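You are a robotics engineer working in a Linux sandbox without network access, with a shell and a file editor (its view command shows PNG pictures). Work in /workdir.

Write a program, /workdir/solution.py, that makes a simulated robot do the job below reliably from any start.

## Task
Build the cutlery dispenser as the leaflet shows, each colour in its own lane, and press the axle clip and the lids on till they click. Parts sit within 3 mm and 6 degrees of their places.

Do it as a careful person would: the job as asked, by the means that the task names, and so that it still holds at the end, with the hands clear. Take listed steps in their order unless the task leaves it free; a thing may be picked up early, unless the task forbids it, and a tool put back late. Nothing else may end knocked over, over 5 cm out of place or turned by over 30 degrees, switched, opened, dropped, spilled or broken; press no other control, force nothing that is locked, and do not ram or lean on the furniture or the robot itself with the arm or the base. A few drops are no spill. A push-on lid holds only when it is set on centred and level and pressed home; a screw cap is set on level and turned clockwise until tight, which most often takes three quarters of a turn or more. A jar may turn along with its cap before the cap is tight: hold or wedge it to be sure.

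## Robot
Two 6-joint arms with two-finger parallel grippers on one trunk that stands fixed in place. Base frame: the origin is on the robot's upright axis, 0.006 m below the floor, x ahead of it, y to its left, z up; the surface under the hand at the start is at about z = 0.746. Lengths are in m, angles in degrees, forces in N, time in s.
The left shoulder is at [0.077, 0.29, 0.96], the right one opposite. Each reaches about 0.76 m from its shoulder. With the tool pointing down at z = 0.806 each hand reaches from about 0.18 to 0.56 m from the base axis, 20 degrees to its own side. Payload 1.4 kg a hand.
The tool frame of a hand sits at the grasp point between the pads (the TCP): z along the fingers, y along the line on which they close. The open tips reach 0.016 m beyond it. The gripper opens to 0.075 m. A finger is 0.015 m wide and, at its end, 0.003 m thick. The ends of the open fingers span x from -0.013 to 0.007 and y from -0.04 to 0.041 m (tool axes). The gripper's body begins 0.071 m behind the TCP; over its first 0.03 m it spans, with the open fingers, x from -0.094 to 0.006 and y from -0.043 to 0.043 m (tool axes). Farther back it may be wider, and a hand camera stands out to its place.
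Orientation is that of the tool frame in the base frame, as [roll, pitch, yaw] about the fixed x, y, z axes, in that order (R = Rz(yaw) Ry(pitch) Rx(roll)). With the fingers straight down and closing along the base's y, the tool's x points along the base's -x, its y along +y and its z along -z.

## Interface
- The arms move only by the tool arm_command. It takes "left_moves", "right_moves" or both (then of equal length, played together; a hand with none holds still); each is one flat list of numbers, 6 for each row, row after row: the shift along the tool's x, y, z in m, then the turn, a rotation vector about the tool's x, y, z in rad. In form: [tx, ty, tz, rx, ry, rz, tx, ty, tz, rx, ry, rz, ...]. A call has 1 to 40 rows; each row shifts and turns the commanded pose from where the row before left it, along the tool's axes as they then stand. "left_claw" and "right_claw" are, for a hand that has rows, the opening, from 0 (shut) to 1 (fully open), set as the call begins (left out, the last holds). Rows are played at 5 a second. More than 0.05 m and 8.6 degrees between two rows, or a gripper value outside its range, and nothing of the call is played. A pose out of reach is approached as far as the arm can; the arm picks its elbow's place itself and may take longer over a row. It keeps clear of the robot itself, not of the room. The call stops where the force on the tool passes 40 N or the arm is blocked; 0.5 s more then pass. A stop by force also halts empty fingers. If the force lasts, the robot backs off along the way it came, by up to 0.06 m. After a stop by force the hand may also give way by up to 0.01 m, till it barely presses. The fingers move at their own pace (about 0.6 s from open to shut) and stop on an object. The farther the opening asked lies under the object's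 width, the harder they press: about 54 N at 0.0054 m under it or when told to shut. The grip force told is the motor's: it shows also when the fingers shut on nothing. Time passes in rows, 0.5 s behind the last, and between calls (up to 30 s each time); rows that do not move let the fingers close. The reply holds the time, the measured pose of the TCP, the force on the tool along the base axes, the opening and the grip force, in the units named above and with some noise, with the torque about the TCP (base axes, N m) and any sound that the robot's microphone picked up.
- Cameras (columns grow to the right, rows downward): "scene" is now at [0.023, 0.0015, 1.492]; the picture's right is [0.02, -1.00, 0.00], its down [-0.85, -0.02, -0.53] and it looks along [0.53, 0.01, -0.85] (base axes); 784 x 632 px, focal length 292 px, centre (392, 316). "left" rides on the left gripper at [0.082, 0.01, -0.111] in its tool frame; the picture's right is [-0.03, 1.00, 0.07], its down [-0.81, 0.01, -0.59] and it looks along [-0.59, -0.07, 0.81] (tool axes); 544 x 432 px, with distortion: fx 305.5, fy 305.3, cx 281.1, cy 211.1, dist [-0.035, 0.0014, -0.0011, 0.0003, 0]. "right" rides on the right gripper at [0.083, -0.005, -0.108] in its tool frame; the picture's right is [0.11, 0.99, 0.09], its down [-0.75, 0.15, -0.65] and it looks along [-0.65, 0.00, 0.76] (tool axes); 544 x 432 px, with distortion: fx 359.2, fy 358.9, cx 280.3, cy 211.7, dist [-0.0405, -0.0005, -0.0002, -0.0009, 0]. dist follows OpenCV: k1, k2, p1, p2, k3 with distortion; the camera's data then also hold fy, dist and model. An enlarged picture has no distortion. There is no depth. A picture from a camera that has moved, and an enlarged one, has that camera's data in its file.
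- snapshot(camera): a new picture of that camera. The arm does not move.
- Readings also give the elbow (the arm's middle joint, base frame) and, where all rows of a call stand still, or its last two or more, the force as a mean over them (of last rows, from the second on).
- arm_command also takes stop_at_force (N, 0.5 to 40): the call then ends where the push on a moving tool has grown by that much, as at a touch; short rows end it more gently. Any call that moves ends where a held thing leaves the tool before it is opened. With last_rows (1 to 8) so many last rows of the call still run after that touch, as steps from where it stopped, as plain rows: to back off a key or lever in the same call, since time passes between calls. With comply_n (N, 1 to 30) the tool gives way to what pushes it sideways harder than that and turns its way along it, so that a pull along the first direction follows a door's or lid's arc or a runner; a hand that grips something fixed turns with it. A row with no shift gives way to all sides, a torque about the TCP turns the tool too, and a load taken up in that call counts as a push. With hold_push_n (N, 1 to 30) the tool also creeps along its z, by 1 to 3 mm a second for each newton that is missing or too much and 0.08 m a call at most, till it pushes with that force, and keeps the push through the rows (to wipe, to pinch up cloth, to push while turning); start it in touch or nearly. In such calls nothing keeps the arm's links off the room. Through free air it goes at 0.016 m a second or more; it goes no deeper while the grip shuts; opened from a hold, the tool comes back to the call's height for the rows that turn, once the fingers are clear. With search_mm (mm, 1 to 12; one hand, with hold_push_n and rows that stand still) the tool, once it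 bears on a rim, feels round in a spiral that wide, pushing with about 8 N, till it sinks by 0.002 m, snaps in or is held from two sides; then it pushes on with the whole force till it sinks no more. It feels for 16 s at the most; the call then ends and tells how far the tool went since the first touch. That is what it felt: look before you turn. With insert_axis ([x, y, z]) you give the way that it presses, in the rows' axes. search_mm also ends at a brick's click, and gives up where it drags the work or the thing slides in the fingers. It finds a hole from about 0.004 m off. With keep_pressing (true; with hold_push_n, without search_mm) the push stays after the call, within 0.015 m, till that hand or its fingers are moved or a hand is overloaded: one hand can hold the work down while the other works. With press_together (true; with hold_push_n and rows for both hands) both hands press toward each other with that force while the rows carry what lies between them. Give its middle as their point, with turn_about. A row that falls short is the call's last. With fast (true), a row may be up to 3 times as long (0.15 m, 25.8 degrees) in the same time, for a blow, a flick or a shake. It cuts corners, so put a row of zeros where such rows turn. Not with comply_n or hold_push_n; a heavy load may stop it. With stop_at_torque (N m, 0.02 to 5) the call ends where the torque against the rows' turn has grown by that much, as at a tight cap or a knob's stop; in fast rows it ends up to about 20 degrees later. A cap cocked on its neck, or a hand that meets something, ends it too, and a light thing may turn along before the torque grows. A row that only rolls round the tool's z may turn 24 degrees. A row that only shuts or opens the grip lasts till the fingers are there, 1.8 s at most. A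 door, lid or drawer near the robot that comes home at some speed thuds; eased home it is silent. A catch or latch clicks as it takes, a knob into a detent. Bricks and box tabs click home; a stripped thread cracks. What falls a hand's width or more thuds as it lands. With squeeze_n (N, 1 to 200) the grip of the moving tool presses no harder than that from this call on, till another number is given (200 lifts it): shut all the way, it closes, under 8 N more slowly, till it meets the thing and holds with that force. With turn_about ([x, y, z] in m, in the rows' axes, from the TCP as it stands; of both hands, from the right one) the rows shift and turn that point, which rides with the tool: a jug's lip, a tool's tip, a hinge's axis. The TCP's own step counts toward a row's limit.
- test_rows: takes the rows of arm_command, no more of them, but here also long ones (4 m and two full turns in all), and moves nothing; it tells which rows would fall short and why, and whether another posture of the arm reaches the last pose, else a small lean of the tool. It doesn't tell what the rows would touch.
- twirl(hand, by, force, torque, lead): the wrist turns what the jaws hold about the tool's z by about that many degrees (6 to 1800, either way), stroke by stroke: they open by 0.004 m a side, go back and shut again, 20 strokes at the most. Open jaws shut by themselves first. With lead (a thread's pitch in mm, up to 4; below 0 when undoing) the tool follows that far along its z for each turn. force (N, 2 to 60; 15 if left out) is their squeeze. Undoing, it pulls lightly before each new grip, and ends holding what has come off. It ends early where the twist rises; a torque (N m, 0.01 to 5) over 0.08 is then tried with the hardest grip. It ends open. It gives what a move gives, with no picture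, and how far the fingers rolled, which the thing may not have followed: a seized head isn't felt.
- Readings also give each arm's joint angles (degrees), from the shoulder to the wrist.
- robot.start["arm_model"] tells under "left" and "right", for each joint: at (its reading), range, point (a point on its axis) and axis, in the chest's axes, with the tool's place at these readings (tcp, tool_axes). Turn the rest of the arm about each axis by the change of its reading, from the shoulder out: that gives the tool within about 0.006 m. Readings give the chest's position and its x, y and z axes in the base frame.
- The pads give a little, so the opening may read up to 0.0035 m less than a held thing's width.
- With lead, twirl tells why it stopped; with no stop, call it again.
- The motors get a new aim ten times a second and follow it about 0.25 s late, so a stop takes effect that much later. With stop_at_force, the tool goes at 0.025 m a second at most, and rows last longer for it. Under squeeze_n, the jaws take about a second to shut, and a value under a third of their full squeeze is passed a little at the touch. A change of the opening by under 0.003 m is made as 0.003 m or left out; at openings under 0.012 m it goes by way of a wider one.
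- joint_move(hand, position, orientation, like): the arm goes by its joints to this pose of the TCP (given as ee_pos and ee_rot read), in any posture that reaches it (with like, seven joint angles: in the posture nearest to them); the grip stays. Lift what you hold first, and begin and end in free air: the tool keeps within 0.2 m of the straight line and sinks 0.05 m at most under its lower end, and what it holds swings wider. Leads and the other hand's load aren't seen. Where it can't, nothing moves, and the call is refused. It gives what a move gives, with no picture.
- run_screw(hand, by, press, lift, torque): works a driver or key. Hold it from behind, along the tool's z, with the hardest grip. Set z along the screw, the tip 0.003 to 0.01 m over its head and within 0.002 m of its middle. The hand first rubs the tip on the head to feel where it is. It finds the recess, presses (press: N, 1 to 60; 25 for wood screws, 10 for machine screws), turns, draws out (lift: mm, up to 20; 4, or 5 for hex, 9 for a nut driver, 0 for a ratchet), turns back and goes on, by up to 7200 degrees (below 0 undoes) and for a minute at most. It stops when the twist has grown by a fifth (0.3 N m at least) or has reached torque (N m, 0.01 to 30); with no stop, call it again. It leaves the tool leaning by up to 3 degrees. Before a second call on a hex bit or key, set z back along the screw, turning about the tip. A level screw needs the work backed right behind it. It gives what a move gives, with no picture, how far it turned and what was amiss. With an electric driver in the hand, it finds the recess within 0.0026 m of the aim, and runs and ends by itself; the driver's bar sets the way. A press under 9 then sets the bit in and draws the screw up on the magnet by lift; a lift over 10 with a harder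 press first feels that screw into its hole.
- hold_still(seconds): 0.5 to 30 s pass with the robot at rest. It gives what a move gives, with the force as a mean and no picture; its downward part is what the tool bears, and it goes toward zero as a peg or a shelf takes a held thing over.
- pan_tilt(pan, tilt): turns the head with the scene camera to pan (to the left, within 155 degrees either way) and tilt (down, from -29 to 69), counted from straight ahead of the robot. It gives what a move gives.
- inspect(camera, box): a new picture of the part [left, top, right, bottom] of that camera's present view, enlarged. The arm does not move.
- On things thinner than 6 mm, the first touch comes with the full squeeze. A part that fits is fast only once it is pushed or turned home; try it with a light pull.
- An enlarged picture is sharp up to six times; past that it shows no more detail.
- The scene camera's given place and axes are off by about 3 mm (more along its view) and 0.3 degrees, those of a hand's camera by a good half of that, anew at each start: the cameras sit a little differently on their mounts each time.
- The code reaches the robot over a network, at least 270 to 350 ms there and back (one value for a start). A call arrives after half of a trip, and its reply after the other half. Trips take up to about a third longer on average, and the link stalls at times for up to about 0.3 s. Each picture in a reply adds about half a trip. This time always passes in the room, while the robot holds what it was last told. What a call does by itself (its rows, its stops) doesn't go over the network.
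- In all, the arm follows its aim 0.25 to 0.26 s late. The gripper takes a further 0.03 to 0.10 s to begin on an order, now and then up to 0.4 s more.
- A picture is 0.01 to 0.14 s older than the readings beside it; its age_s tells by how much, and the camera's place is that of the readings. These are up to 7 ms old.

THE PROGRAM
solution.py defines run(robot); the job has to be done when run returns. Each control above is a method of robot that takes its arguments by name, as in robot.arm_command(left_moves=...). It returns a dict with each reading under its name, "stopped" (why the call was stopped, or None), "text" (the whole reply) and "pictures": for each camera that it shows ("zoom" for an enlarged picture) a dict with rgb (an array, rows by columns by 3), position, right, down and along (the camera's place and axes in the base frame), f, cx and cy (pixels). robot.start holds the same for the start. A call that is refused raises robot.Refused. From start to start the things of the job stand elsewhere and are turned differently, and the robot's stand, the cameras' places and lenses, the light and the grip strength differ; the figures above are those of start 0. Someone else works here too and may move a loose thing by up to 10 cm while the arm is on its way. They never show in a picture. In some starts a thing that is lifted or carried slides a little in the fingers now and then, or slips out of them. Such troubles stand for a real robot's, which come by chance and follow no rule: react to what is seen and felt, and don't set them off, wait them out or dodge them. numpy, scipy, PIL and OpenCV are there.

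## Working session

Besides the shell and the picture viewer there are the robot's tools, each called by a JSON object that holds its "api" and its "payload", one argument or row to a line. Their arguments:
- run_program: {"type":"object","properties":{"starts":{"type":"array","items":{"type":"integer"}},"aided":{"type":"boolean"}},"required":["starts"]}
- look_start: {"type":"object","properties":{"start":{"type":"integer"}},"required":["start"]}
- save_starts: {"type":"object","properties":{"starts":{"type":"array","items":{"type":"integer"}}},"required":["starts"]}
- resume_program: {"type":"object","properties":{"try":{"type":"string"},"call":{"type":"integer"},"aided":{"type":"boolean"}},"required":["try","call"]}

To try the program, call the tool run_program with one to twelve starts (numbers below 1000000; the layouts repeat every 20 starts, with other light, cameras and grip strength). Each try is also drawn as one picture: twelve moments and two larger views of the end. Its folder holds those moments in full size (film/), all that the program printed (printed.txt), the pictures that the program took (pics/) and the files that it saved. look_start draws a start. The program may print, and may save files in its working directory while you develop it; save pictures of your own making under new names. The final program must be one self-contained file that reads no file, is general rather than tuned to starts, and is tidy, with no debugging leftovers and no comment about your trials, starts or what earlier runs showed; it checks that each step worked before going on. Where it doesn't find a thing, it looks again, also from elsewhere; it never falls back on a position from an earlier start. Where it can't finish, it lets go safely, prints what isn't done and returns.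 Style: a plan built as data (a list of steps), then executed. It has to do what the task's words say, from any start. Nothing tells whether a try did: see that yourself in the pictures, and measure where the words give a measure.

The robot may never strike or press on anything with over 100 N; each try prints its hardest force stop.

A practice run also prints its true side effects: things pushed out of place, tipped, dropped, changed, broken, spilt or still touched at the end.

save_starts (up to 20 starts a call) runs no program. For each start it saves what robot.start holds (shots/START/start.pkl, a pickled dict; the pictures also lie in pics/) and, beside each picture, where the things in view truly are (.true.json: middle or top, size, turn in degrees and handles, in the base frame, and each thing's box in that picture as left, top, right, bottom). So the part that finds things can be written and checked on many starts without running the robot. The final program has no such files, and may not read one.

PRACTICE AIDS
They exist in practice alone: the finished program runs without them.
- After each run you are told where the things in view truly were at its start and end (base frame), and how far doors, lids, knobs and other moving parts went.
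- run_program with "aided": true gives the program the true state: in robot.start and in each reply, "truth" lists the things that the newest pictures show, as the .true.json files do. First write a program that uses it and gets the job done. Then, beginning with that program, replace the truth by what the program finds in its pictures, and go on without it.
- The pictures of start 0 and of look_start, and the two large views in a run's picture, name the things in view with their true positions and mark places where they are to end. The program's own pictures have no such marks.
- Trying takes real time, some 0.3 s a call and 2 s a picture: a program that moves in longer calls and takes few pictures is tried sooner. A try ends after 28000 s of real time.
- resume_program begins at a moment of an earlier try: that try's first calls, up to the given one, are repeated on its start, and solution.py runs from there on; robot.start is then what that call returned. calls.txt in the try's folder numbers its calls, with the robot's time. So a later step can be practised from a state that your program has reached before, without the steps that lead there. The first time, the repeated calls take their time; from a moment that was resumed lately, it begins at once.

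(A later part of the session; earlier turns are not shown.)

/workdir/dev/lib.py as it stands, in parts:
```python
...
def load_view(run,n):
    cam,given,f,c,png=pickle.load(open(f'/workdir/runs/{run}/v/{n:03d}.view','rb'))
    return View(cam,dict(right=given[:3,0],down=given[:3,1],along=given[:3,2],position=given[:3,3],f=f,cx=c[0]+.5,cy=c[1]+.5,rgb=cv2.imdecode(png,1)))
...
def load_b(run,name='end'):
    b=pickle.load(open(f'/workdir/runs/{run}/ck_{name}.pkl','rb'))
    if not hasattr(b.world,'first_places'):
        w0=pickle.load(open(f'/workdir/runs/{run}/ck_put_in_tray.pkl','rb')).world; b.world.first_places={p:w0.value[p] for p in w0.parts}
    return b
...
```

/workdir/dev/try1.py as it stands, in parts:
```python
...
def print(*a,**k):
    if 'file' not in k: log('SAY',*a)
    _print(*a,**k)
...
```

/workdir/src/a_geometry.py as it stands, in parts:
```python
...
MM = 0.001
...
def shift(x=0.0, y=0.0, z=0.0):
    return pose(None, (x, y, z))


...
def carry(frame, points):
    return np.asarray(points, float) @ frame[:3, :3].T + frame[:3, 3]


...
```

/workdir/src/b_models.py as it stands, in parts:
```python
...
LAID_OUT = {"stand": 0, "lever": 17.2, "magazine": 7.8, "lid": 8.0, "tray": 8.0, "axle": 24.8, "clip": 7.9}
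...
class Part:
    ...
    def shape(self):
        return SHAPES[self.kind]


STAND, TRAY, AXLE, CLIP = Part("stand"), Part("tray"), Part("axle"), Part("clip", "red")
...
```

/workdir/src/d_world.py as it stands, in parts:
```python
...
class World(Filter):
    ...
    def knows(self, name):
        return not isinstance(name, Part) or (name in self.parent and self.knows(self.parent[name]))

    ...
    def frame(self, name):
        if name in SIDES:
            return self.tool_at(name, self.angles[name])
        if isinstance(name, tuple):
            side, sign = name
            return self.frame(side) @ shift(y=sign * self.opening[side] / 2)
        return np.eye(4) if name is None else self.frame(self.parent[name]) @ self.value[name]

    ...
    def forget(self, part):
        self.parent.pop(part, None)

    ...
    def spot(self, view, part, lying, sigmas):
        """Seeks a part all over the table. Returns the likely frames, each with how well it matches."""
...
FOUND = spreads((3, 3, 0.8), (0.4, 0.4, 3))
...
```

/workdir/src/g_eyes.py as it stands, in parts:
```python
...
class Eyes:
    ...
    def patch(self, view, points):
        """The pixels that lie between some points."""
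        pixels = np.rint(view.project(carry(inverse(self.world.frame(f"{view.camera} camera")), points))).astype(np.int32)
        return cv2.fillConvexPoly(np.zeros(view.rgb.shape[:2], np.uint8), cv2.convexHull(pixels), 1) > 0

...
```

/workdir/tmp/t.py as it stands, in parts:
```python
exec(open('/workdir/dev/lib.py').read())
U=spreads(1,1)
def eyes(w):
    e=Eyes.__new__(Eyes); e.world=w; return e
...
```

View /workdir/tmp/m.jpg

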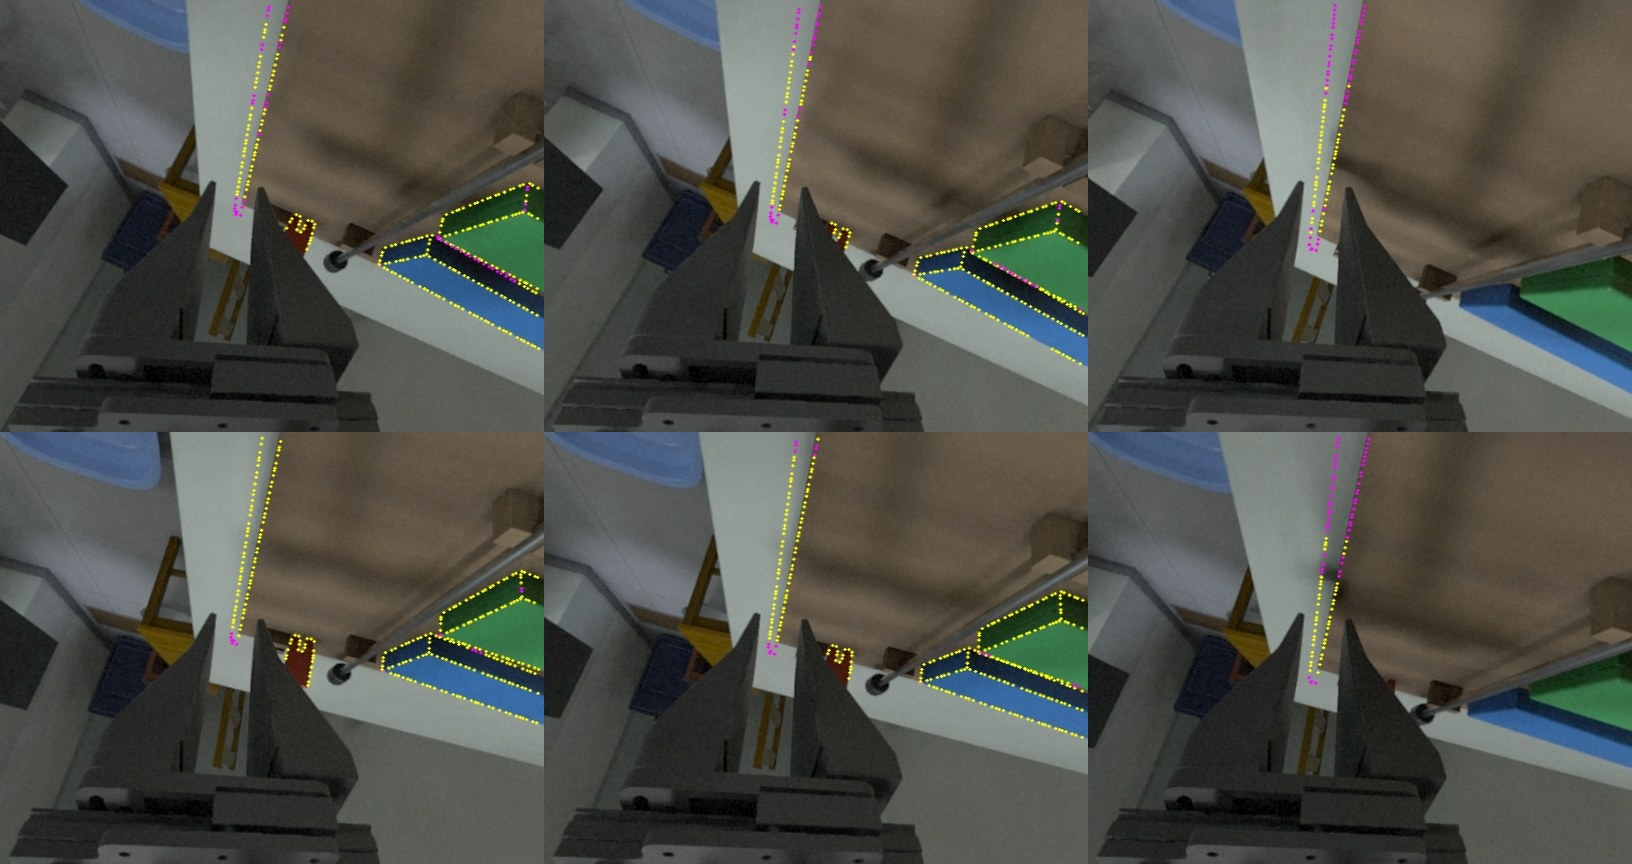

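```bash
cd /workdir && cat dev/lib.py && cat src/c_vision.py
```

```text
import os,glob,pickle,time,json,sys
os.environ['OPENBLAS_NUM_THREADS']='1'
for _f in sorted(glob.glob('/workdir/src/*.py')): exec(compile(open(_f).read(),_f,'exec'))
np.set_printoptions(precision=2,suppress=True,linewidth=170)
exec(open('/workdir/dev/common.py').read())
sys.modules['sol']=sys.modules[__name__]
def load_view(run,n):
    cam,given,f,c,png=pickle.load(open(f'/workdir/runs/{run}/v/{n:03d}.view','rb'))
    return View(cam,dict(right=given[:3,0],down=given[:3,1],along=given[:3,2],position=given[:3,3],f=f,cx=c[0]+.5,cy=c[1]+.5,rgb=cv2.imdecode(png,1)))
def load_world(run,n,k=0): return pickle.load(open(f'/workdir/runs/{run}/v/{n:03d}_{k}.pkl','rb'))
def load_b(run,name='end'):
    b=pickle.load(open(f'/workdir/runs/{run}/ck_{name}.pkl','rb'))
    if not hasattr(b.world,'first_places'):
        w0=pickle.load(open(f'/workdir/runs/{run}/ck_put_in_tray.pkl','rb')).world; b.world.first_places={p:w0.value[p] for p in w0.parts}
    return b
def why(b,side,part,grip,frames):
    w,pl=b.world,b.planner; q=w.posture(side,np.array(frames)@grip.tool(w)); sl=w.chain[side].slack(q)
    if sl.min()<-50: return 'far'
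    obs={p:(p.shape,w.enlarged(w.frame(p))) for p in w.parts if p!=part}; obs['ped']=PEDESTAL,pose(); obs.update({k.kind+"rest":(RESTS[k.kind],w.enlarged(f)) for k,f in w.laid_out.items() if k.kind in RESTS})
    S=w.arm_solids(side,q,grip.opening(w))
    c=sorted([(round(float(o.clearance(s,np.linalg.inv(f)@fr,.03).min())*1000,1),str(n)[-10:],str(k)) for n,(s,fr) in S.items() for k,(o,f) in obs.items() if not(k=='ped' and s is LIMBS[1])]+[(round(float(pl.room([v],[]))*1000,1),str(n)[-10:],'table') for n,v in S.items()])
    return 'slack %s q%s %s'%(sl.round(),(q[sl.argmin()]/DEG).round(),c[:2])
def nm(h): return '%s%.0f/%.0f%s%s(%.1f)'%(h.side[0],h.grip.corner[0,3],math.degrees(math.acos(-h.grip.corner[2,2])),'m' if h.grip.cost==6 else '','+' if h.likeness[0,0]>0 else '-',h.cost)
def ways(b,p,n=14):
    w,pl=b.world,b.planner; fr=[w.frame(p),raised(w.frame(p),.04)]
    takes=pl.holds(p,fr,HANDLING[p.kind].any_grips); puts=pl.holds(p,b.seating(p,0))
    print(p,w.frame(p)[:3,3],round(heading(w.frame(p))),w.frame(p)[2,:3]); print(' takes',len(takes),*map(nm,takes[:n])); print(' puts',len(puts),*map(nm,puts[:n])); return takes,puts


# ---------------------------------------------------------------- pictures

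HUES = {"green": (135, 38, 0.30), "orange": (27, 17, 0.55), "blue": (213, 24, 0.45), "red": (359, 18, 0.45)}
DIRECTIONS = 8
WORK_AREA = box((0.24, 0.8), (-0.64, 0.64), (0.73, 0.86))


def ramp(values, low, high):
    return np.clip((values - low) / (high - low), 0, 1)


def camera_frame(picture):
    return from_axes([picture["right"], picture["down"], picture["along"]], picture["position"])


class View:
    """A picture without distortion, with the maps of colour and edges that are made from it."""

    def __init__(self, camera, picture):
        self.camera = camera
        self.given = camera_frame(picture)
        self.focal = float(picture["f"])
        self.centre = np.array([picture["cx"], picture["cy"]], float) - 0.5
        self.rgb = np.ascontiguousarray(picture["rgb"], np.uint8)
        if picture.get("dist") is not None:
            lens = np.array([[self.focal, 0, self.centre[0]], [0, picture["fy"], self.centre[1]], [0, 0, 1]])
            plain = lens.copy()
            plain[1, 1] = self.focal
            self.rgb = cv2.undistort(self.rgb, lens, np.array(picture["dist"], float), None, plain)
        self.size = np.array(self.rgb.shape[1::-1])
        smooth = cv2.GaussianBlur(self.rgb.astype(np.float32), (0, 0), 0.8)
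        self.tone = np.sqrt(smooth + 4)
        self.hsv = cv2.split(cv2.cvtColor(smooth, cv2.COLOR_RGB2HSV))
        self._tints = {}

    def project(self, points):
        """Pixels of points that are given in the camera's axes."""
        return self.focal * points[..., :2] / np.maximum(points[..., 2:], 1e-3) + self.centre

    def rays(self, pixels):
        pixels = np.asarray(pixels, float)
        return np.concatenate([(pixels - self.centre) / self.focal, np.ones(pixels.shape[:-1] + (1,))], -1)

    def shows(self, pixels, border=4):
        return ((pixels > border) & (pixels < self.size - 1 - border)).all(-1)

    def tint(self, colour):
        """How well each pixel has that colour, from 0 to 1; "plain" is none of the strong colours."""
        if colour not in self._tints:
            hue, saturation, value = self.hsv
            if colour == "plain":
                match = 1 - ramp(saturation, 0.45, 0.65) * ramp(value * saturation, 25, 45)
            else:
                middle, width, least = HUES[colour]
                off = np.abs(hue - middle)
                match = (ramp(np.minimum(off, 360 - off), width + 6, width - 4)
                         * ramp(saturation, least - 0.08, least + 0.08) * ramp(value * saturation, 6, 16))
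            self._tints[colour] = match.astype(np.float32)
        return self._tints[colour]

    def edges(self):
        """The edge pixels and the way that each of them faces."""
        dx, dy = (cv2.Sobel(self.tone, cv2.CV_32F, *order, scale=25) for order in ((1, 0), (0, 1)))
        on_edge = cv2.Canny(dx.astype(np.int16), dy.astype(np.int16), 18, 36, L2gradient=True) > 0
        sine, cosine = (cv2.blur(term.sum(2), (3, 3))[on_edge] for term in (2 * dx * dy, dx * dx - dy * dy))
        return np.argwhere(on_edge)[:, ::-1], np.arctan2(sine, cosine) / 2

    def reaches(self):
        """For each of some directions, how far each pixel is from an edge that faces that way."""
        pixels, facing = self.edges
        blanks = np.ones((DIRECTIONS, *self.rgb.shape[:2]), np.uint8)
        for index, blank in enumerate(blanks):
            like = np.abs((facing / math.pi * DIRECTIONS - index + DIRECTIONS / 2) % DIRECTIONS - DIRECTIONS / 2) < 0.9
            blank[pixels[like, 1], pixels[like, 0]] = 0
        return np.array([cv2.distanceTransform(blank, cv2.DIST_L2, 3).astype(np.float16) for blank in blanks])


def read_at(image, pixels):
    grid = pixels.reshape(len(pixels), -1, 2).astype(np.float32)
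    values = cv2.remap(image, grid, None, cv2.INTER_LINEAR, borderMode=cv2.BORDER_REPLICATE)
    return values.reshape(pixels.shape[:-1] + image.shape[2:])


class Outline:
    """The edge points of one shape that a view should show, and how they move with the shape."""

    def __init__(self, view, eye, shape, frame, scale, colour, hidden, pitch=5.0):
        self.view, self.colour = view, colour
        to_camera = inverse(eye) @ frame
        local = carry(to_camera, shape.points * scale)
        pixels = view.project(local)
        run = view.project(local + shape.tangents @ to_camera[:3, :3].T * shape.spacing * scale) - pixels
        length = np.linalg.norm(run, axis=1)
        own_eye = carry(inverse(frame), eye[:3, 3]) / scale
        facing = np.einsum("nkj,nj->nk", shape.normals, unit(own_eye - shape.points))
        rim = facing[:, 0] * facing[:, 1] < 0
        # A face that is seen at a grazing angle mirrors the room, so its far edge does not show.
        plain = np.where(shape.smooth, rim, (facing.max(1) > 0.16) | ~facing.any(1))
        chosen = np.flatnonzero((local[:, 2] > 0.03) & view.shows(pixels) & (shape.rank < length / pitch) & plain)
        chosen = chosen[~shape.hides(own_eye, shape.points[chosen], -0.05 * MM)]
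        chosen = chosen[~hidden(carry(frame, shape.points[chosen] * scale))]
        self.chosen, self.edge = chosen, shape.edge[chosen]
        self.pixels, self.along = pixels[chosen], unit(run[chosen])
        self.across = self.along[:, ::-1] * [1, -1]
        local = local[chosen]
        self.pixel_size = local[:, 2] / view.focal
        axes = eye[:3, :3].T
        by_shift = (axes[:2] - (local[:, :2] / local[:, 2:])[:, :, None] * axes[2]) / self.pixel_size[:, None, None]
        points = self.points = carry(eye, local)
        by_scale = by_shift @ (points - frame[:3, 3])[:, :, None]
        self.motion = np.concatenate([by_shift, np.cross(points[:, None], by_shift), by_scale], axis=2)
        outward = np.einsum("nij,nj->ni", by_shift, shape.normals[chosen].sum(1) @ frame[:3, :3].T)
        self.across[(outward * self.across).sum(1) < 0] *= -1
        self.rim = rim[chosen]
        self.bar = shape.shaft[chosen] * scale / self.pixel_size
        self.slope = np.einsum("ni,nij->nj", self.across, self.motion)
        self.offsets = self.strengths = None
        # Short edges and those of a rare direction, like the ends of a rod, count for more.
        directions = self.across.T @ self.across / max(len(chosen), 1) + 0.05 * np.eye(2)
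        self.worth = np.sqrt((self.across @ np.linalg.inv(directions) * self.across).sum(1) * shape.emphasis[chosen])

    def __len__(self):
        return len(self.chosen)

    def find_edges(self, reach):
        """Notes the likeliest edges of the picture on a line across each point."""
        steps = np.arange(-reach - 3, reach + 4)
        line = self.pixels[:, None] + steps[:, None] * self.across[:, None]
        contrast = self._contrast(line, slice(None), (-2, 0, 2))
        if self.bar.any():
            contrast[self.bar > 0] = self._bar_contrast(line, self.bar > 0)
        before, here, after = contrast[:, 1:-3], contrast[:, 2:-2], contrast[:, 3:-1]
        strongest = cv2.dilate(contrast, np.ones((1, 7), np.uint8))[:, 2:-2]
        strength = ((here >= before) & (here > after)) * ramp(here, 0.12, 0.6) * ramp(here / (strongest + 1e-6), 0.2, 0.7)
        tint = read_at(self.view.tint(self.colour), line)
        inner, outer = tint[:, 1:-5], tint[:, 5:-1]
        strength *= 0.05 + 0.95 * np.where(self.rim[:, None], np.maximum(inner, tint[:, :-6]), np.maximum(inner, outer))
        offsets = steps[3:-3] + 0.5 * (before - after) / np.minimum(before - 2 * here + after, -1e-6)
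        best = np.argsort(-strength * (1 - 0.5 * np.abs(steps[3:-3]) / reach), axis=1)[:, :4]
        self.offsets = np.clip(np.take_along_axis(offsets, best, 1), -reach - 1, reach + 1)
        self.strengths = np.take_along_axis(strength, best, 1)

    def _contrast(self, line, which, sideways, inward=0.0):
        line = line[which] - np.reshape(inward, (-1, 1, 1)) * self.across[which, None]
        profile = np.mean([read_at(self.view.tone, line + k * self.along[which, None]) for k in sideways], axis=0)
        return np.linalg.norm(profile[:, 2:] - profile[:, :-2], axis=2)

    def _bar_contrast(self, line, which):
        """A shiny rod's outline is faint: it shows as a streaked band of known width on calm ground."""
        width = self.bar[which]

        def streaks(*depths):
            return np.mean([np.tanh(self._contrast(line, which, range(-6, 7, 3), depth) / 0.7) for depth in depths], axis=0)

        borders, inside = streaks(0, width), streaks(*np.outer(np.linspace(0.1, 0.9, 7), width))
        return np.maximum(0.4 * borders + inside - 0.8 * streaks(-3.5, -2.5, width + 2.5, width + 3.5) - 0.3, 0)

    def blur(self):
        """How far, in pixels, a true edge may lie from the model's."""
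        return np.hypot(0.7, 0.25 * MM / self.pixel_size)

    def match(self, expected, spread):
        """For each point: where its edge lies, and how sure it is that there is one."""
        width = np.hypot(self.blur(), spread)[:, None]
        votes = self.strengths * np.exp(-0.5 * ((self.offsets - np.reshape(expected, (-1, 1))) / width) ** 2)
        best = votes.argmax(1)[:, None]
        vote = np.take_along_axis(votes, best, 1)[:, 0]
        return np.take_along_axis(self.offsets, best, 1)[:, 0], vote / (vote + 0.12)

    def evidence(self, motion, spread):
        """What the edges tell of the shape's motion and growth: information, its pull, and the match."""
        offsets, sureness = self.match(self.slope @ motion, spread)
        weighted = self.slope.T * (0.3 * sureness / (self.blur() ** 2 + spread ** 2))
        information = weighted @ self.slope
        # However many points agree, model and lens leave some doubt about the whole.
        middle = self.points.mean(0)
        floor = math.hypot(0.12 * MM, 0.25 * np.median(self.pixel_size))
        extent = np.linalg.norm(self.points - middle, axis=1).mean()
        root = np.diag([1.0] * 6 + [1.5 * floor / extent])
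        root[:6, :6] = twists(shift(*middle)) * np.repeat([floor, floor / extent], 3)
        softening = np.linalg.inv(np.eye(7) + information @ root @ root.T)
        return softening @ information, softening @ weighted @ offsets, np.average(sureness, weights=self.worth)


@dataclass
class Sighting:
    """A thing's outline in one view, and how it moves and grows there with each of the filter's entries."""
    name: object
    outline: Outline
    rates: np.ndarray


def misfit(outlines):
    """Some of one view's outline points, and a function that tells how badly they fit when they are moved."""
    view = outlines[0].view
    worth = np.cumsum(np.concatenate([outline.worth for outline in outlines]))
    count = min(len(worth), 200)
    some = np.searchsorted(worth, (np.arange(count) + 0.5) / count * worth[-1])
    pixels = np.vstack([outline.pixels for outline in outlines])[some].astype(np.float32) + 0.5
    across = np.vstack([outline.across for outline in outlines])[some].astype(np.float32)
    inset = 2 * across * np.concatenate([outline.rim for outline in outlines])[some, None]
    colours = sorted({outline.colour for outline in outlines})
    colour = np.concatenate([np.full(len(outline), colours.index(outline.colour)) for outline in outlines])[some]
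    facing = np.rint(np.arctan2(across[:, 1], across[:, 0]) / math.pi * DIRECTIONS).astype(int) % DIRECTIONS
    tints, (width, height) = np.stack([view.tint(name) for name in colours]), view.size

    def look_up(maps, layer, at):
        column = np.clip(at[..., 0].astype(np.int32), 0, width - 1)
        row = np.clip(at[..., 1].astype(np.int32), 0, height - 1)
        return maps.ravel()[(layer * height + row) * width + column].astype(np.float32)

    def miss(moves, slack):
        at = pixels + moves.reshape(len(moves), -1, 2)
        return np.minimum(look_up(view.reaches, facing, at) / slack, 1) + 0.5 * (1 - look_up(tints, colour, at - inset))

    return some, miss


def search(sightings, root, rng):
    """The step, a mix of the root's columns, that lays the outlines on edges."""
    misses, motions = [], []
    for _, group in itertools.groupby(sightings, lambda sighting: sighting.outline.view):
        group = list(group)
        some, miss = misfit([sighting.outline for sighting in group])
        motion = np.vstack([sighting.outline.motion @ (sighting.rates @ root) for sighting in group])
        misses.append(miss)
        motions.append(motion[some].reshape(2 * len(some), -1))
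    motion = np.vstack(motions)
    variances, axes = np.linalg.eigh(2 * motion.T @ motion / len(motion))
    axes, sizes = axes.T[variances > 0.5], np.sqrt(variances[variances > 0.5])
    if not len(sizes):
        return np.zeros(len(root))
    motions = [(axes @ motion.T).astype(np.float32) for motion in motions]

    def cost(guesses, slack):
        each = [miss(guesses.astype(np.float32) @ motion, slack) for miss, motion in zip(misses, motions)]
        return np.hstack(each).mean(1) + 0.004 * (guesses ** 2).sum(1)

    count = int(np.clip(120 * sizes.max(), 300, 3000))
    guesses = np.vstack([np.zeros(len(sizes)), rng.normal(size=(count, len(sizes))) * rng.uniform(0.4, 1.4, (count, 1))])
    stride = max(0.3 * sizes.max(), 2.0)
    while True:
        best = guesses[np.argsort(cost(guesses, 2.5 + 1.5 * stride))[:30]]
        if stride < 0.6:
            return root @ (best[0] @ axes)
        noise = rng.normal(size=(450, len(sizes))) * np.minimum(stride / sizes, 0.6) * rng.uniform(0.2, 1, (450, 1))
        guesses = np.vstack([best, np.repeat(best, 15, axis=0) + noise])
        stride *= 0.75


def at_height(view, eye, pixels, heights):
    """Where the rays through these pixels pass those heights."""
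    rays = view.rays(pixels) @ eye[:3, :3].T
    return eye[:3, 3] + rays * ((heights - eye[2, 3]) / np.minimum(rays[:, 2], -1e-3))[:, None]


def edge_guesses(view, eye, points, tangents, tint, count, rng):
    """Places (x, y, heading) that each lay one of a model's level edges on an edge of the picture."""
    pixels, facing = view.edges
    tinted = np.flatnonzero(tint[pixels[:, 1], pixels[:, 0]] > 0.5)
    seen = rng.choice(tinted, min(count, 15 * len(tinted)))
    own = rng.choice(np.flatnonzero(np.abs(tangents[:, 2]) < 0.3), len(seen))
    along = np.c_[-np.sin(facing[seen]), np.cos(facing[seen])] * rng.choice([-1, 1], (len(seen), 1))
    spots, ahead = (at_height(view, eye, at, points[own, 2]) for at in (pixels[seen], pixels[seen] + along))
    angles = np.arctan2(*(ahead - spots).T[1::-1]) - np.arctan2(*tangents[own].T[1::-1])
    origins = spots @ [1, 1j, 0] - np.exp(1j * angles) * (points[own] @ [1, 1j, 0])
    inside = ((spots > WORK_AREA.min(0)) & (spots < WORK_AREA.max(0)))[:, :2].all(1)
    return np.c_[origins.real, origins.imag, angles][inside]


def scan(view, eye, part, lying, scale, tint, rng):
    """The likeliest few places (x, y, heading) of a part that lies as that frame does, moved about."""
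    shape, turned = part.shape, 60 if part == STAND else 180
    lying = shift(*-carry(lying, shape.middle * scale)[:2]) @ lying
    above = carry(inverse(lying), lying[:3, 3] + [-0.4, 0, 1])
    open_edges = np.flatnonzero(shape.normals.any((1, 2)) & ~shape.hides(above, shape.points, -0.05 * MM)
                                & (~shape.smooth | ((shape.normals @ unit(above)).prod(1) < 0)))
    emphasis = np.cumsum(np.sqrt(shape.emphasis[open_edges]))
    some = open_edges[np.searchsorted(emphasis, (np.arange(70) + 0.5) / 70 * emphasis[-1])]
    upright = lying[:3, :3].T
    points = carry(lying, shape.points[some] * scale)
    ends = np.c_[np.vstack([points, points + shape.tangents[some] @ upright * MM]), np.ones(2 * len(some))]
    normals = shape.normals[some] @ upright
    reaches, near_tint = view.reaches, cv2.dilate(tint, np.ones((3, 3), np.uint8))
    middle_of_tint = cv2.erode(tint, np.ones((5, 5), np.uint8)) * (part.colour != "plain")

    def cost(places, slack):
        if len(places) > 1000:
            return np.concatenate([cost(half, slack) for half in np.array_split(places, 2)])
        frames = np.tile(np.eye(4), (len(places), 1, 1))
        frames[:, :3, :3] = Rotation.from_rotvec(places[:, 2:] * UP).as_matrix()
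        frames[:, :2, 3] = places[:, :2]
        local = ends.astype(np.float32) @ (inverse(eye) @ frames)[:, :3].transpose(0, 2, 1).astype(np.float32)
        pixels, ahead = np.split(view.project(local), 2, axis=1)
        run = ahead - pixels
        facing = np.rint(np.arctan2(-run[..., 0], run[..., 1]) / math.pi * DIRECTIONS).astype(int) % DIRECTIONS
        toward = np.einsum("gi,gij->gj", eye[:3, 3] - lying[2, 3] * UP - frames[:, :3, 3], frames[:, :3, :3])
        first, second = toward @ normals[:, 0].T > 0, toward @ normals[:, 1].T > 0
        column, row = np.clip(pixels + 0.5, 0, view.size - 1).astype(int).transpose(2, 0, 1)
        miss = (np.minimum(reaches[facing, row, column] / np.float32(slack), 1) + 1 - near_tint[row, column]
                + (first != second) * middle_of_tint[row, column])
        miss[~view.shows(pixels)] = 1.2
        return (miss * (first | second)).sum(1) / np.maximum((first | second).sum(1), 1)

    guesses = edge_guesses(view, eye, points, shape.tangents[some] @ upright, near_tint, 60000, rng)
    guesses = guesses[np.cos(guesses[:, 2]) >= math.cos(turned * DEG)][:60000 if part.colour == "plain" else 5000]
    if len(guesses) < 50:
        return []
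    pixel = (eye[2, 3] - lying[2, 3]) / view.focal
    units = np.array([pixel, pixel, 1.5 * pixel / shape.radius])
    places = guesses[np.argsort(cost(guesses, 9))[:200]]
    lengthwise = np.linalg.svd(points[:, :2] - points[:, :2].mean(0))[2][0] @ [1, 1j] * shape.radius
    for stride, kept in ((4, 200), (3, 150), (3, 100), (2.5, 100), (2, 70), (2, 70), (1.5, 50), (1, 50), (0.6, 50)):
        tries = places[:, None] + rng.normal(size=(len(places), 28, 3)) * units * stride * (np.arange(28) > 12)[:, None]
        # A long part fits almost as well when it is slid lengthwise or turned end for end.
        slides = np.exp(1j * places[:, 2:]) * lengthwise * rng.normal(0, 0.2, (len(places), 12))
        tries[:, :12] += np.stack([slides.real, slides.imag, np.resize([0, math.pi * (turned > 90)], slides.shape)], -1)
        costs = cost(tries.reshape(-1, 3), 2 + 1.5 * stride).reshape(len(places), -1)
        places = tries[np.arange(len(places)), costs.argmin(1)][np.argsort(costs.min(1))[:kept]]
    distinct = []
    for place in places:
        if all(np.abs((place - known) / units).max() > 4 for known in distinct):
            distinct.append(place)
    return [shift(x, y) @ spin(z=angle / DEG) @ lying for x, y, angle in distinct[:6]]
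```

```bash
cd /workdir && ./vw 033_start56 2 784 115 122 121 120; ls dev; ls shots | tr '\n' ' '
```

```text
F.json
am.py
am2.py
am3.py
ba.pkl
ba.py
ba2.py
base.py
bp.py
clip1.py
common.py
e1.py
e2.py
e3.py
e4.py
e5.py
ed.py
fing.py
fr.py
fr2.py
fric.py
harness.py
hue.py
keep.py
lib.py
mont.py
mv.py
mv2.py
p4.py
pk.py
pnp.pkl
pr.py
probe.py
r1.py
r2.py
s1.py
shapes.py
t1.py
t2.py
try1.py
v1.py
v2.py
ws.py
x.py
x2.py
x3.py
0 1 10 11 12 13 14 15 16 17 18 19 2 3 4 5 6 7 8 9 
```

View /workdir/tmp/m.jpg

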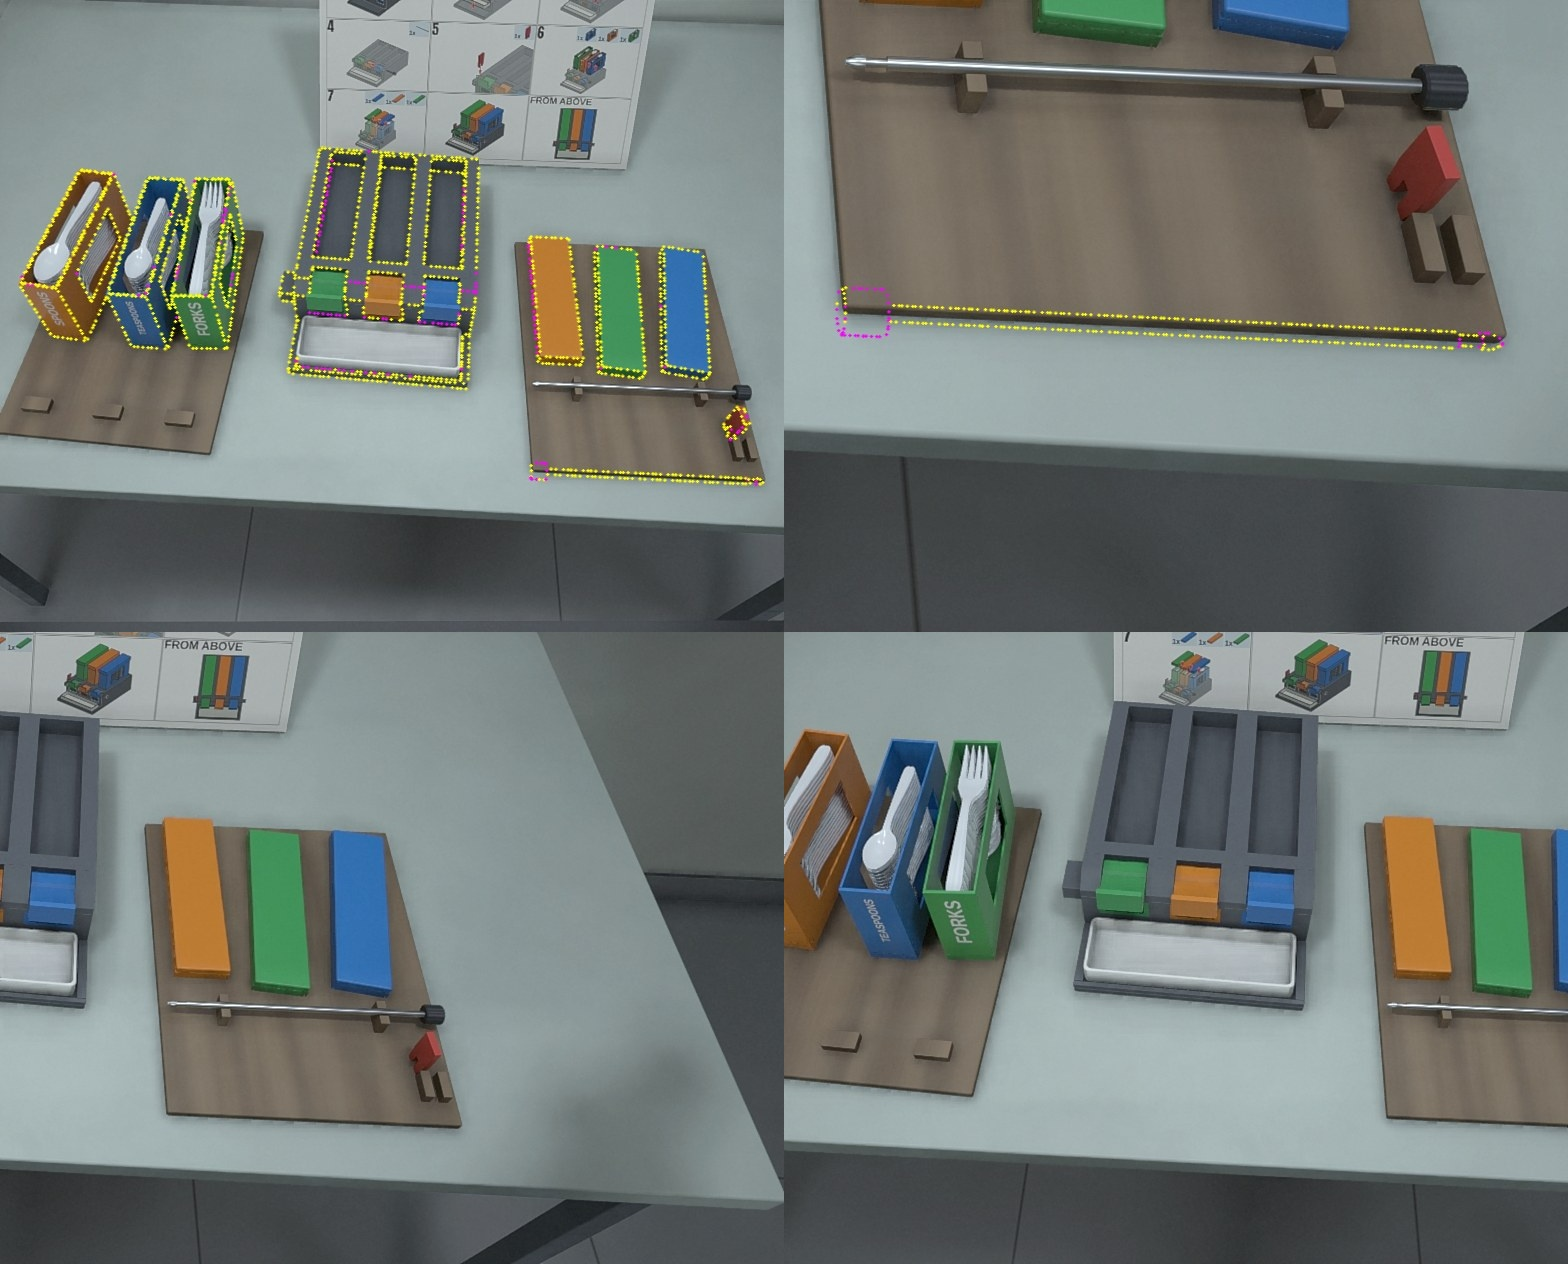

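```bash
cd /workdir && ls runs | tr '\n' ' '; ls runs/033_start56 runs/033_start56/v | head -40 | tr '\n' ' '; cat dev/common.py; sed -n 1,212p src/b_models.py | grep -n -iE -A8 'def axle|LAID_OUT'; df -h /workdir | tail -1
```

```text
002_start3 003_start3 004_start3 005_start3 007_start3 008_start11 008_start14 008_start4 008_start6 009_start3 010_start3 010_start9 011_start9 012_start24 012_start31 012_start34 013_start22 014_start22 015_start20 015_start22 015_start27 016_start20 016_start22 017_start20 017_start22 018_start22 018_start27 019_start22 019_start27 020_start27 021_start27 022_start27 023_start20 023_start22 024_start22 025_start20 025_start22 025_start29 025_start30 026_start30 027_start20 027_start24 027_start29 027_start33 027_start34 027_start35 028_start29 029_start29 030_start41 030_start43 030_start45 030_start46 030_start47 030_start48 030_start51 030_start52 030_start56 030_start57 030_start58 030_start59 031_start41 032_start41 033_start41 033_start45 033_start46 033_start47 033_start49 033_start51 033_start56 033_start57 runs/033_start56: calls.txt ck_end.pkl ck_put_in_blue_lever.pkl ck_put_in_green_lever.pkl ck_put_in_orange_lever.pkl ck_put_in_tray.pkl ck_thread_axle.pkl film film.png log.txt moves.pkl pics printed.txt solution.py v  runs/033_start56/v: 001.jpg 001.view 002.jpg 002.view 003.jpg 003.view 004.jpg 004.view 005.jpg 005.view 005_0.pkl 006.jpg 006.view 006_0.pkl 007.jpg 007.view 007_0.pkl 008.jpg 008.view 008_0.pkl 009.jpg 009.view def truth_frames(tr):
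    if isinstance(tr,list): tr={t['name']:t for t in tr}
    B={}
    s=np.mean([tr['dispenser stand']['size'][1]/.3,tr['dispenser stand']['size'][0]/.229]) if 'dispenser stand' in tr else 1
    for n,t in tr.items():
        c=np.array(t['centre']); w=n.split(); y=t['yaw']+90; col=w[0] if w[0] in HUES else 'plain'
        y2=(y+90)%180-90
        if w[-1]=='stand': k,T='stand',shift(*c)@spin(z=y)@shift(*(-s*MM*np.array([48.3,9.5,39.5])))
        elif w[-1]=='lever': k,T='lever',shift(*c)@spin(z=y)@shift(*(-s*MM*np.array([-17,0,8])))
        elif w[-1]=='axle': k,T='axle',shift(*c)@spin(z=t['yaw']+180)@shift(0,-s*.1057,0)
        elif w[-1] in('magazine','lid','tray','clip'): k,T=w[-1],shift(*c)@spin(z=y2)@shift(z=-t['size'][2]/2)
        else: continue
        B[Part(k,'red' if k=='clip' else col)]=T
    return B,s
def draw(view,outs,z=1):
    im=(255*(view.rgb[...,::-1]/255.)**.7).astype('uint8'); im=cv2.resize(im,None,fx=z,fy=z,interpolation=cv2.INTER_CUBIC)
    for o in outs:
        if not len(o): continue
        w=o.match(0,0)[1] if o.offsets is not None else np.ones(len(o))
        for u,k in zip(o.pixels,w): cv2.circle(im,tuple(np.rint(((u+.5)*z-.5)*8).astype(int).tolist()),8,(0,255,255) if k>.5 else (255,0,255),-1,cv2.LINE_AA,3)
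    return im
68:LAID_OUT = {"stand": 0, "lever": 17.2, "magazine": 7.8, "lid": 8.0, "tray": 8.0, "axle": 24.8, "clip": 7.9}
69-
70-# The ways in which each kind can lie by itself.
71-FACES = {
72-    "stand": [],
73-    "tray": [pose(), spin(y=90)],
74-    "lever": [spin(y=-13), spin(y=159), spin(x=90), spin(x=-90), spin(y=-90)],
75-    "axle": [spin(x=-1.5)],
76-    "clip": [pose(), spin(x=90), spin(y=90)],
/dev/vda        252G   21G   61G  26% /
```

```bash
cd /workdir && grep -n -i 'axle' src/b_models.py; cat > dev/ax.py <<'E'
exec(open('/workdir/dev/lib.py').read())
seen=set()
for d in sorted(glob.glob('/workdir/runs/*'))[::-1]:
    run=os.path.basename(d); st=run.split('_')[1]
    if st in seen or not os.path.exists(d+'/ck_put_in_tray.pkl') or (sys.argv[1:] and not any(a in run for a in sys.argv[1:])): continue
    try: b=load_b(run,'put_in_tray'); views=[load_view(run,n) for n in (2,3,4)]
    except Exception as e: continue
    seen.add(st); w=b.world
    if not w.knows(AXLE): continue
    ref=carry(w.frame(AXLE),AXLE.shape.middle*w.scale); w.forget(AXLE)
    lying=shift(z=w.frame('table')[2,3]+LAID_OUT['axle']*w.scale*MM); t=time.time()
    F=sorted([(s,f,v) for v in views for s,f in w.spot(v,AXLE,lying,FOUND)],key=lambda f:-f[0])
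    out=[]
    for s,f,v in F[:5]:
        m=b.eyes.patch(v,carry(f,(AXLE.shape.pieces[0]*.7+.3*AXLE.shape.pieces[0].mean(0))*w.scale))
        out.append('%.2f d%3.0f V%.2f S%.2f'%(s,np.linalg.norm(carry(f,AXLE.shape.middle*w.scale)-ref)/MM,np.median(v.hsv[2][m])/np.percentile(v.hsv[2],90),np.median(v.hsv[1][m])))
    print(run[:3],st[5:],'%.0fs'%(time.time()-t),' | '.join(out))
E
python3 dev/ax.py 2>&1 | grep -v Warn
```

```text
12:MAGAZINE_HEIGHT, LID_HEIGHT, LID_SKIRT, CLIP_HEIGHT, AXLE_LENGTH = 109.4, 15.1, 8.0, 42.0, 227.5
62:    "axle": Shape([rod((-16, 8.7), (0, 8.7)), rod((0, 3), (211, 3)), rod((211, 2), (220, 2)),
63:                   rod((220, 3), (223.5, 3), (AXLE_LENGTH, 1.2))], spacing=1),
68:LAID_OUT = {"stand": 0, "lever": 17.2, "magazine": 7.8, "lid": 8.0, "tray": 8.0, "axle": 24.8, "clip": 7.9}
75:    "axle": [spin(x=-1.5)],
83:    "axle": Shape([box((-12, 12), (y - 6, y + 6), (-17, 5)) for y in (40, 182)]),
101:STAND, TRAY, AXLE, CLIP = Part("stand"), Part("tray"), Part("axle"), Part("clip", "red")
103:KIT = [STAND, *LIDS, *MAGAZINES, *LEVERS, TRAY, AXLE, CLIP]
033 57 3s 0.85 d  1 V0.26 S0.13 | 0.85 d  5 V0.25 S0.12 | 0.60 d887 V0.08 S0.35 | 0.58 d459 V0.69 S0.31 | 0.55 d360 V0.31 S0.09
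033 56 3s 0.54 d921 V0.14 S0.25 | 0.43 d922 V0.13 S0.11
033 51 3s 0.88 d  1 V0.35 S0.09 | 0.83 d  1 V0.59 S0.28 | 0.82 d  4 V0.61 S0.29 | 0.80 d 16 V0.90 S0.09 | 0.68 d103 V0.79 S0.08
033 49 3s 0.83 d512 V0.41 S0.07 | 0.81 d512 V0.43 S0.07 | 0.63 d  1 V0.19 S0.06 | 0.57 d971 V0.06 S0.10 | 0.56 d966 V0.08 S0.08
033 47 3s 0.86 d  3 V0.21 S0.06 | 0.84 d  5 V0.54 S0.41 | 0.82 d  8 V0.54 S0.42 | 0.82 d  8 V0.54 S0.42 | 0.75 d 13 V0.55 S0.37
033 46 3s 0.86 d  1 V0.34 S0.17 | 0.86 d  5 V0.32 S0.17 | 0.75 d  7 V0.61 S0.22 | 0.74 d  7 V0.63 S0.24 | 0.71 d 10 V0.63 S0.22
033 45 3s 0.76 d  8 V0.62 S0.29 | 0.75 d  9 V0.62 S0.29 | 0.72 d 13 V0.63 S0.28 | 0.72 d 27 V0.93 S0.10 | 0.71 d 14 V0.63 S0.27
033 41 3s 0.85 d  1 V0.19 S0.16 | 0.66 d499 V0.55 S0.12 | 0.56 d936 V0.09 S0.20 | 0.53 d936 V0.10 S0.19 | 0.48 d961 V0.10 S0.10
030 59 3s 0.87 d  1 V0.22 S0.17 | 0.51 d925 V0.11 S0.18 | 0.49 d926 V0.13 S0.12
030 58 3s 0.85 d 13 V0.26 S0.06 | 0.76 d 14 V0.56 S0.33 | 0.76 d 13 V0.56 S0.34 | 0.76 d 13 V0.56 S0.33 | 0.69 d 18 V0.57 S0.29
030 52 3s 0.86 d  1 V0.25 S0.12 | 0.69 d 15 V0.62 S0.11 | 0.69 d 15 V0.63 S0.09 | 0.68 d469 V0.50 S0.29 | 0.68 d469 V0.54 S0.29
030 48 3s 0.86 d  1 V0.25 S0.05 | 0.86 d  1 V0.25 S0.05 | 0.76 d  8 V0.61 S0.36 | 0.73 d 12 V0.61 S0.36 | 0.60 d910 V0.10 S0.41
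030 43 3s 0.84 d  1 V0.27 S0.31 | 0.84 d  4 V0.25 S0.30 | 0.64 d 11 V0.68 S0.15 | 0.63 d185 V0.66 S0.23 | 0.62 d144 V0.47 S0.20
027 35 3s 0.86 d  1 V0.19 S0.21 | 0.83 d  3 V0.19 S0.22 | 0.67 d541 V0.70 S0.27 | 0.66 d541 V0.70 S0.27 | 0.63 d541 V0.64 S0.27
027 34 3s 0.85 d  1 V0.20 S0.10 | 0.85 d  1 V0.20 S0.10 | 0.57 d951 V0.09 S0.31 | 0.54 d953 V0.10 S0.33 | 0.54 d954 V0.10 S0.34
027 33 3s 0.78 d  7 V0.63 S0.21 | 0.78 d  8 V0.63 S0.21 | 0.78 d  6 V0.62 S0.19 | 0.68 d 12 V0.63 S0.18 | 0.66 d438 V0.40 S0.18
027 29 3s 0.82 d519 V0.43 S0.05 | 0.79 d518 V0.48 S0.06 | 0.64 d514 V0.33 S0.07 | 0.63 d  1 V0.24 S0.04 | 0.62 d  1 V0.22 S0.05
027 24 3s 0.85 d  2 V0.29 S0.20 | 0.85 d  3 V0.29 S0.20 | 0.74 d  6 V0.61 S0.19 | 0.74 d  8 V0.61 S0.20 | 0.72 d 13 V0.61 S0.18
027 20 3s 0.86 d  1 V0.37 S0.05 | 0.68 d516 V0.71 S0.36 | 0.62 d514 V0.79 S0.36 | 0.51 d941 V0.10 S0.49 | 0.50 d941 V0.11 S0.45
025 30 3s 0.76 d500 V0.36 S0.21 | 0.74 d  7 V0.51 S0.24 | 0.74 d  8 V0.51 S0.24 | 0.72 d 14 V0.52 S0.21 | 0.70 d 14 V0.52 S0.20
025 22 3s 0.86 d  1 V0.22 S0.22 | 0.86 d  3 V0.21 S0.22 | 0.55 d  9 V0.48 S0.21 | 0.55 d933 V0.09 S0.21 | 0.54 d276 V0.50 S0.24
019 27 3s 0.87 d  4 V0.23 S0.13 | 0.75 d  8 V0.52 S0.25 | 0.75 d  8 V0.52 S0.26 | 0.75 d  7 V0.50 S0.25 | 0.75 d  8 V0.51 S0.25
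```

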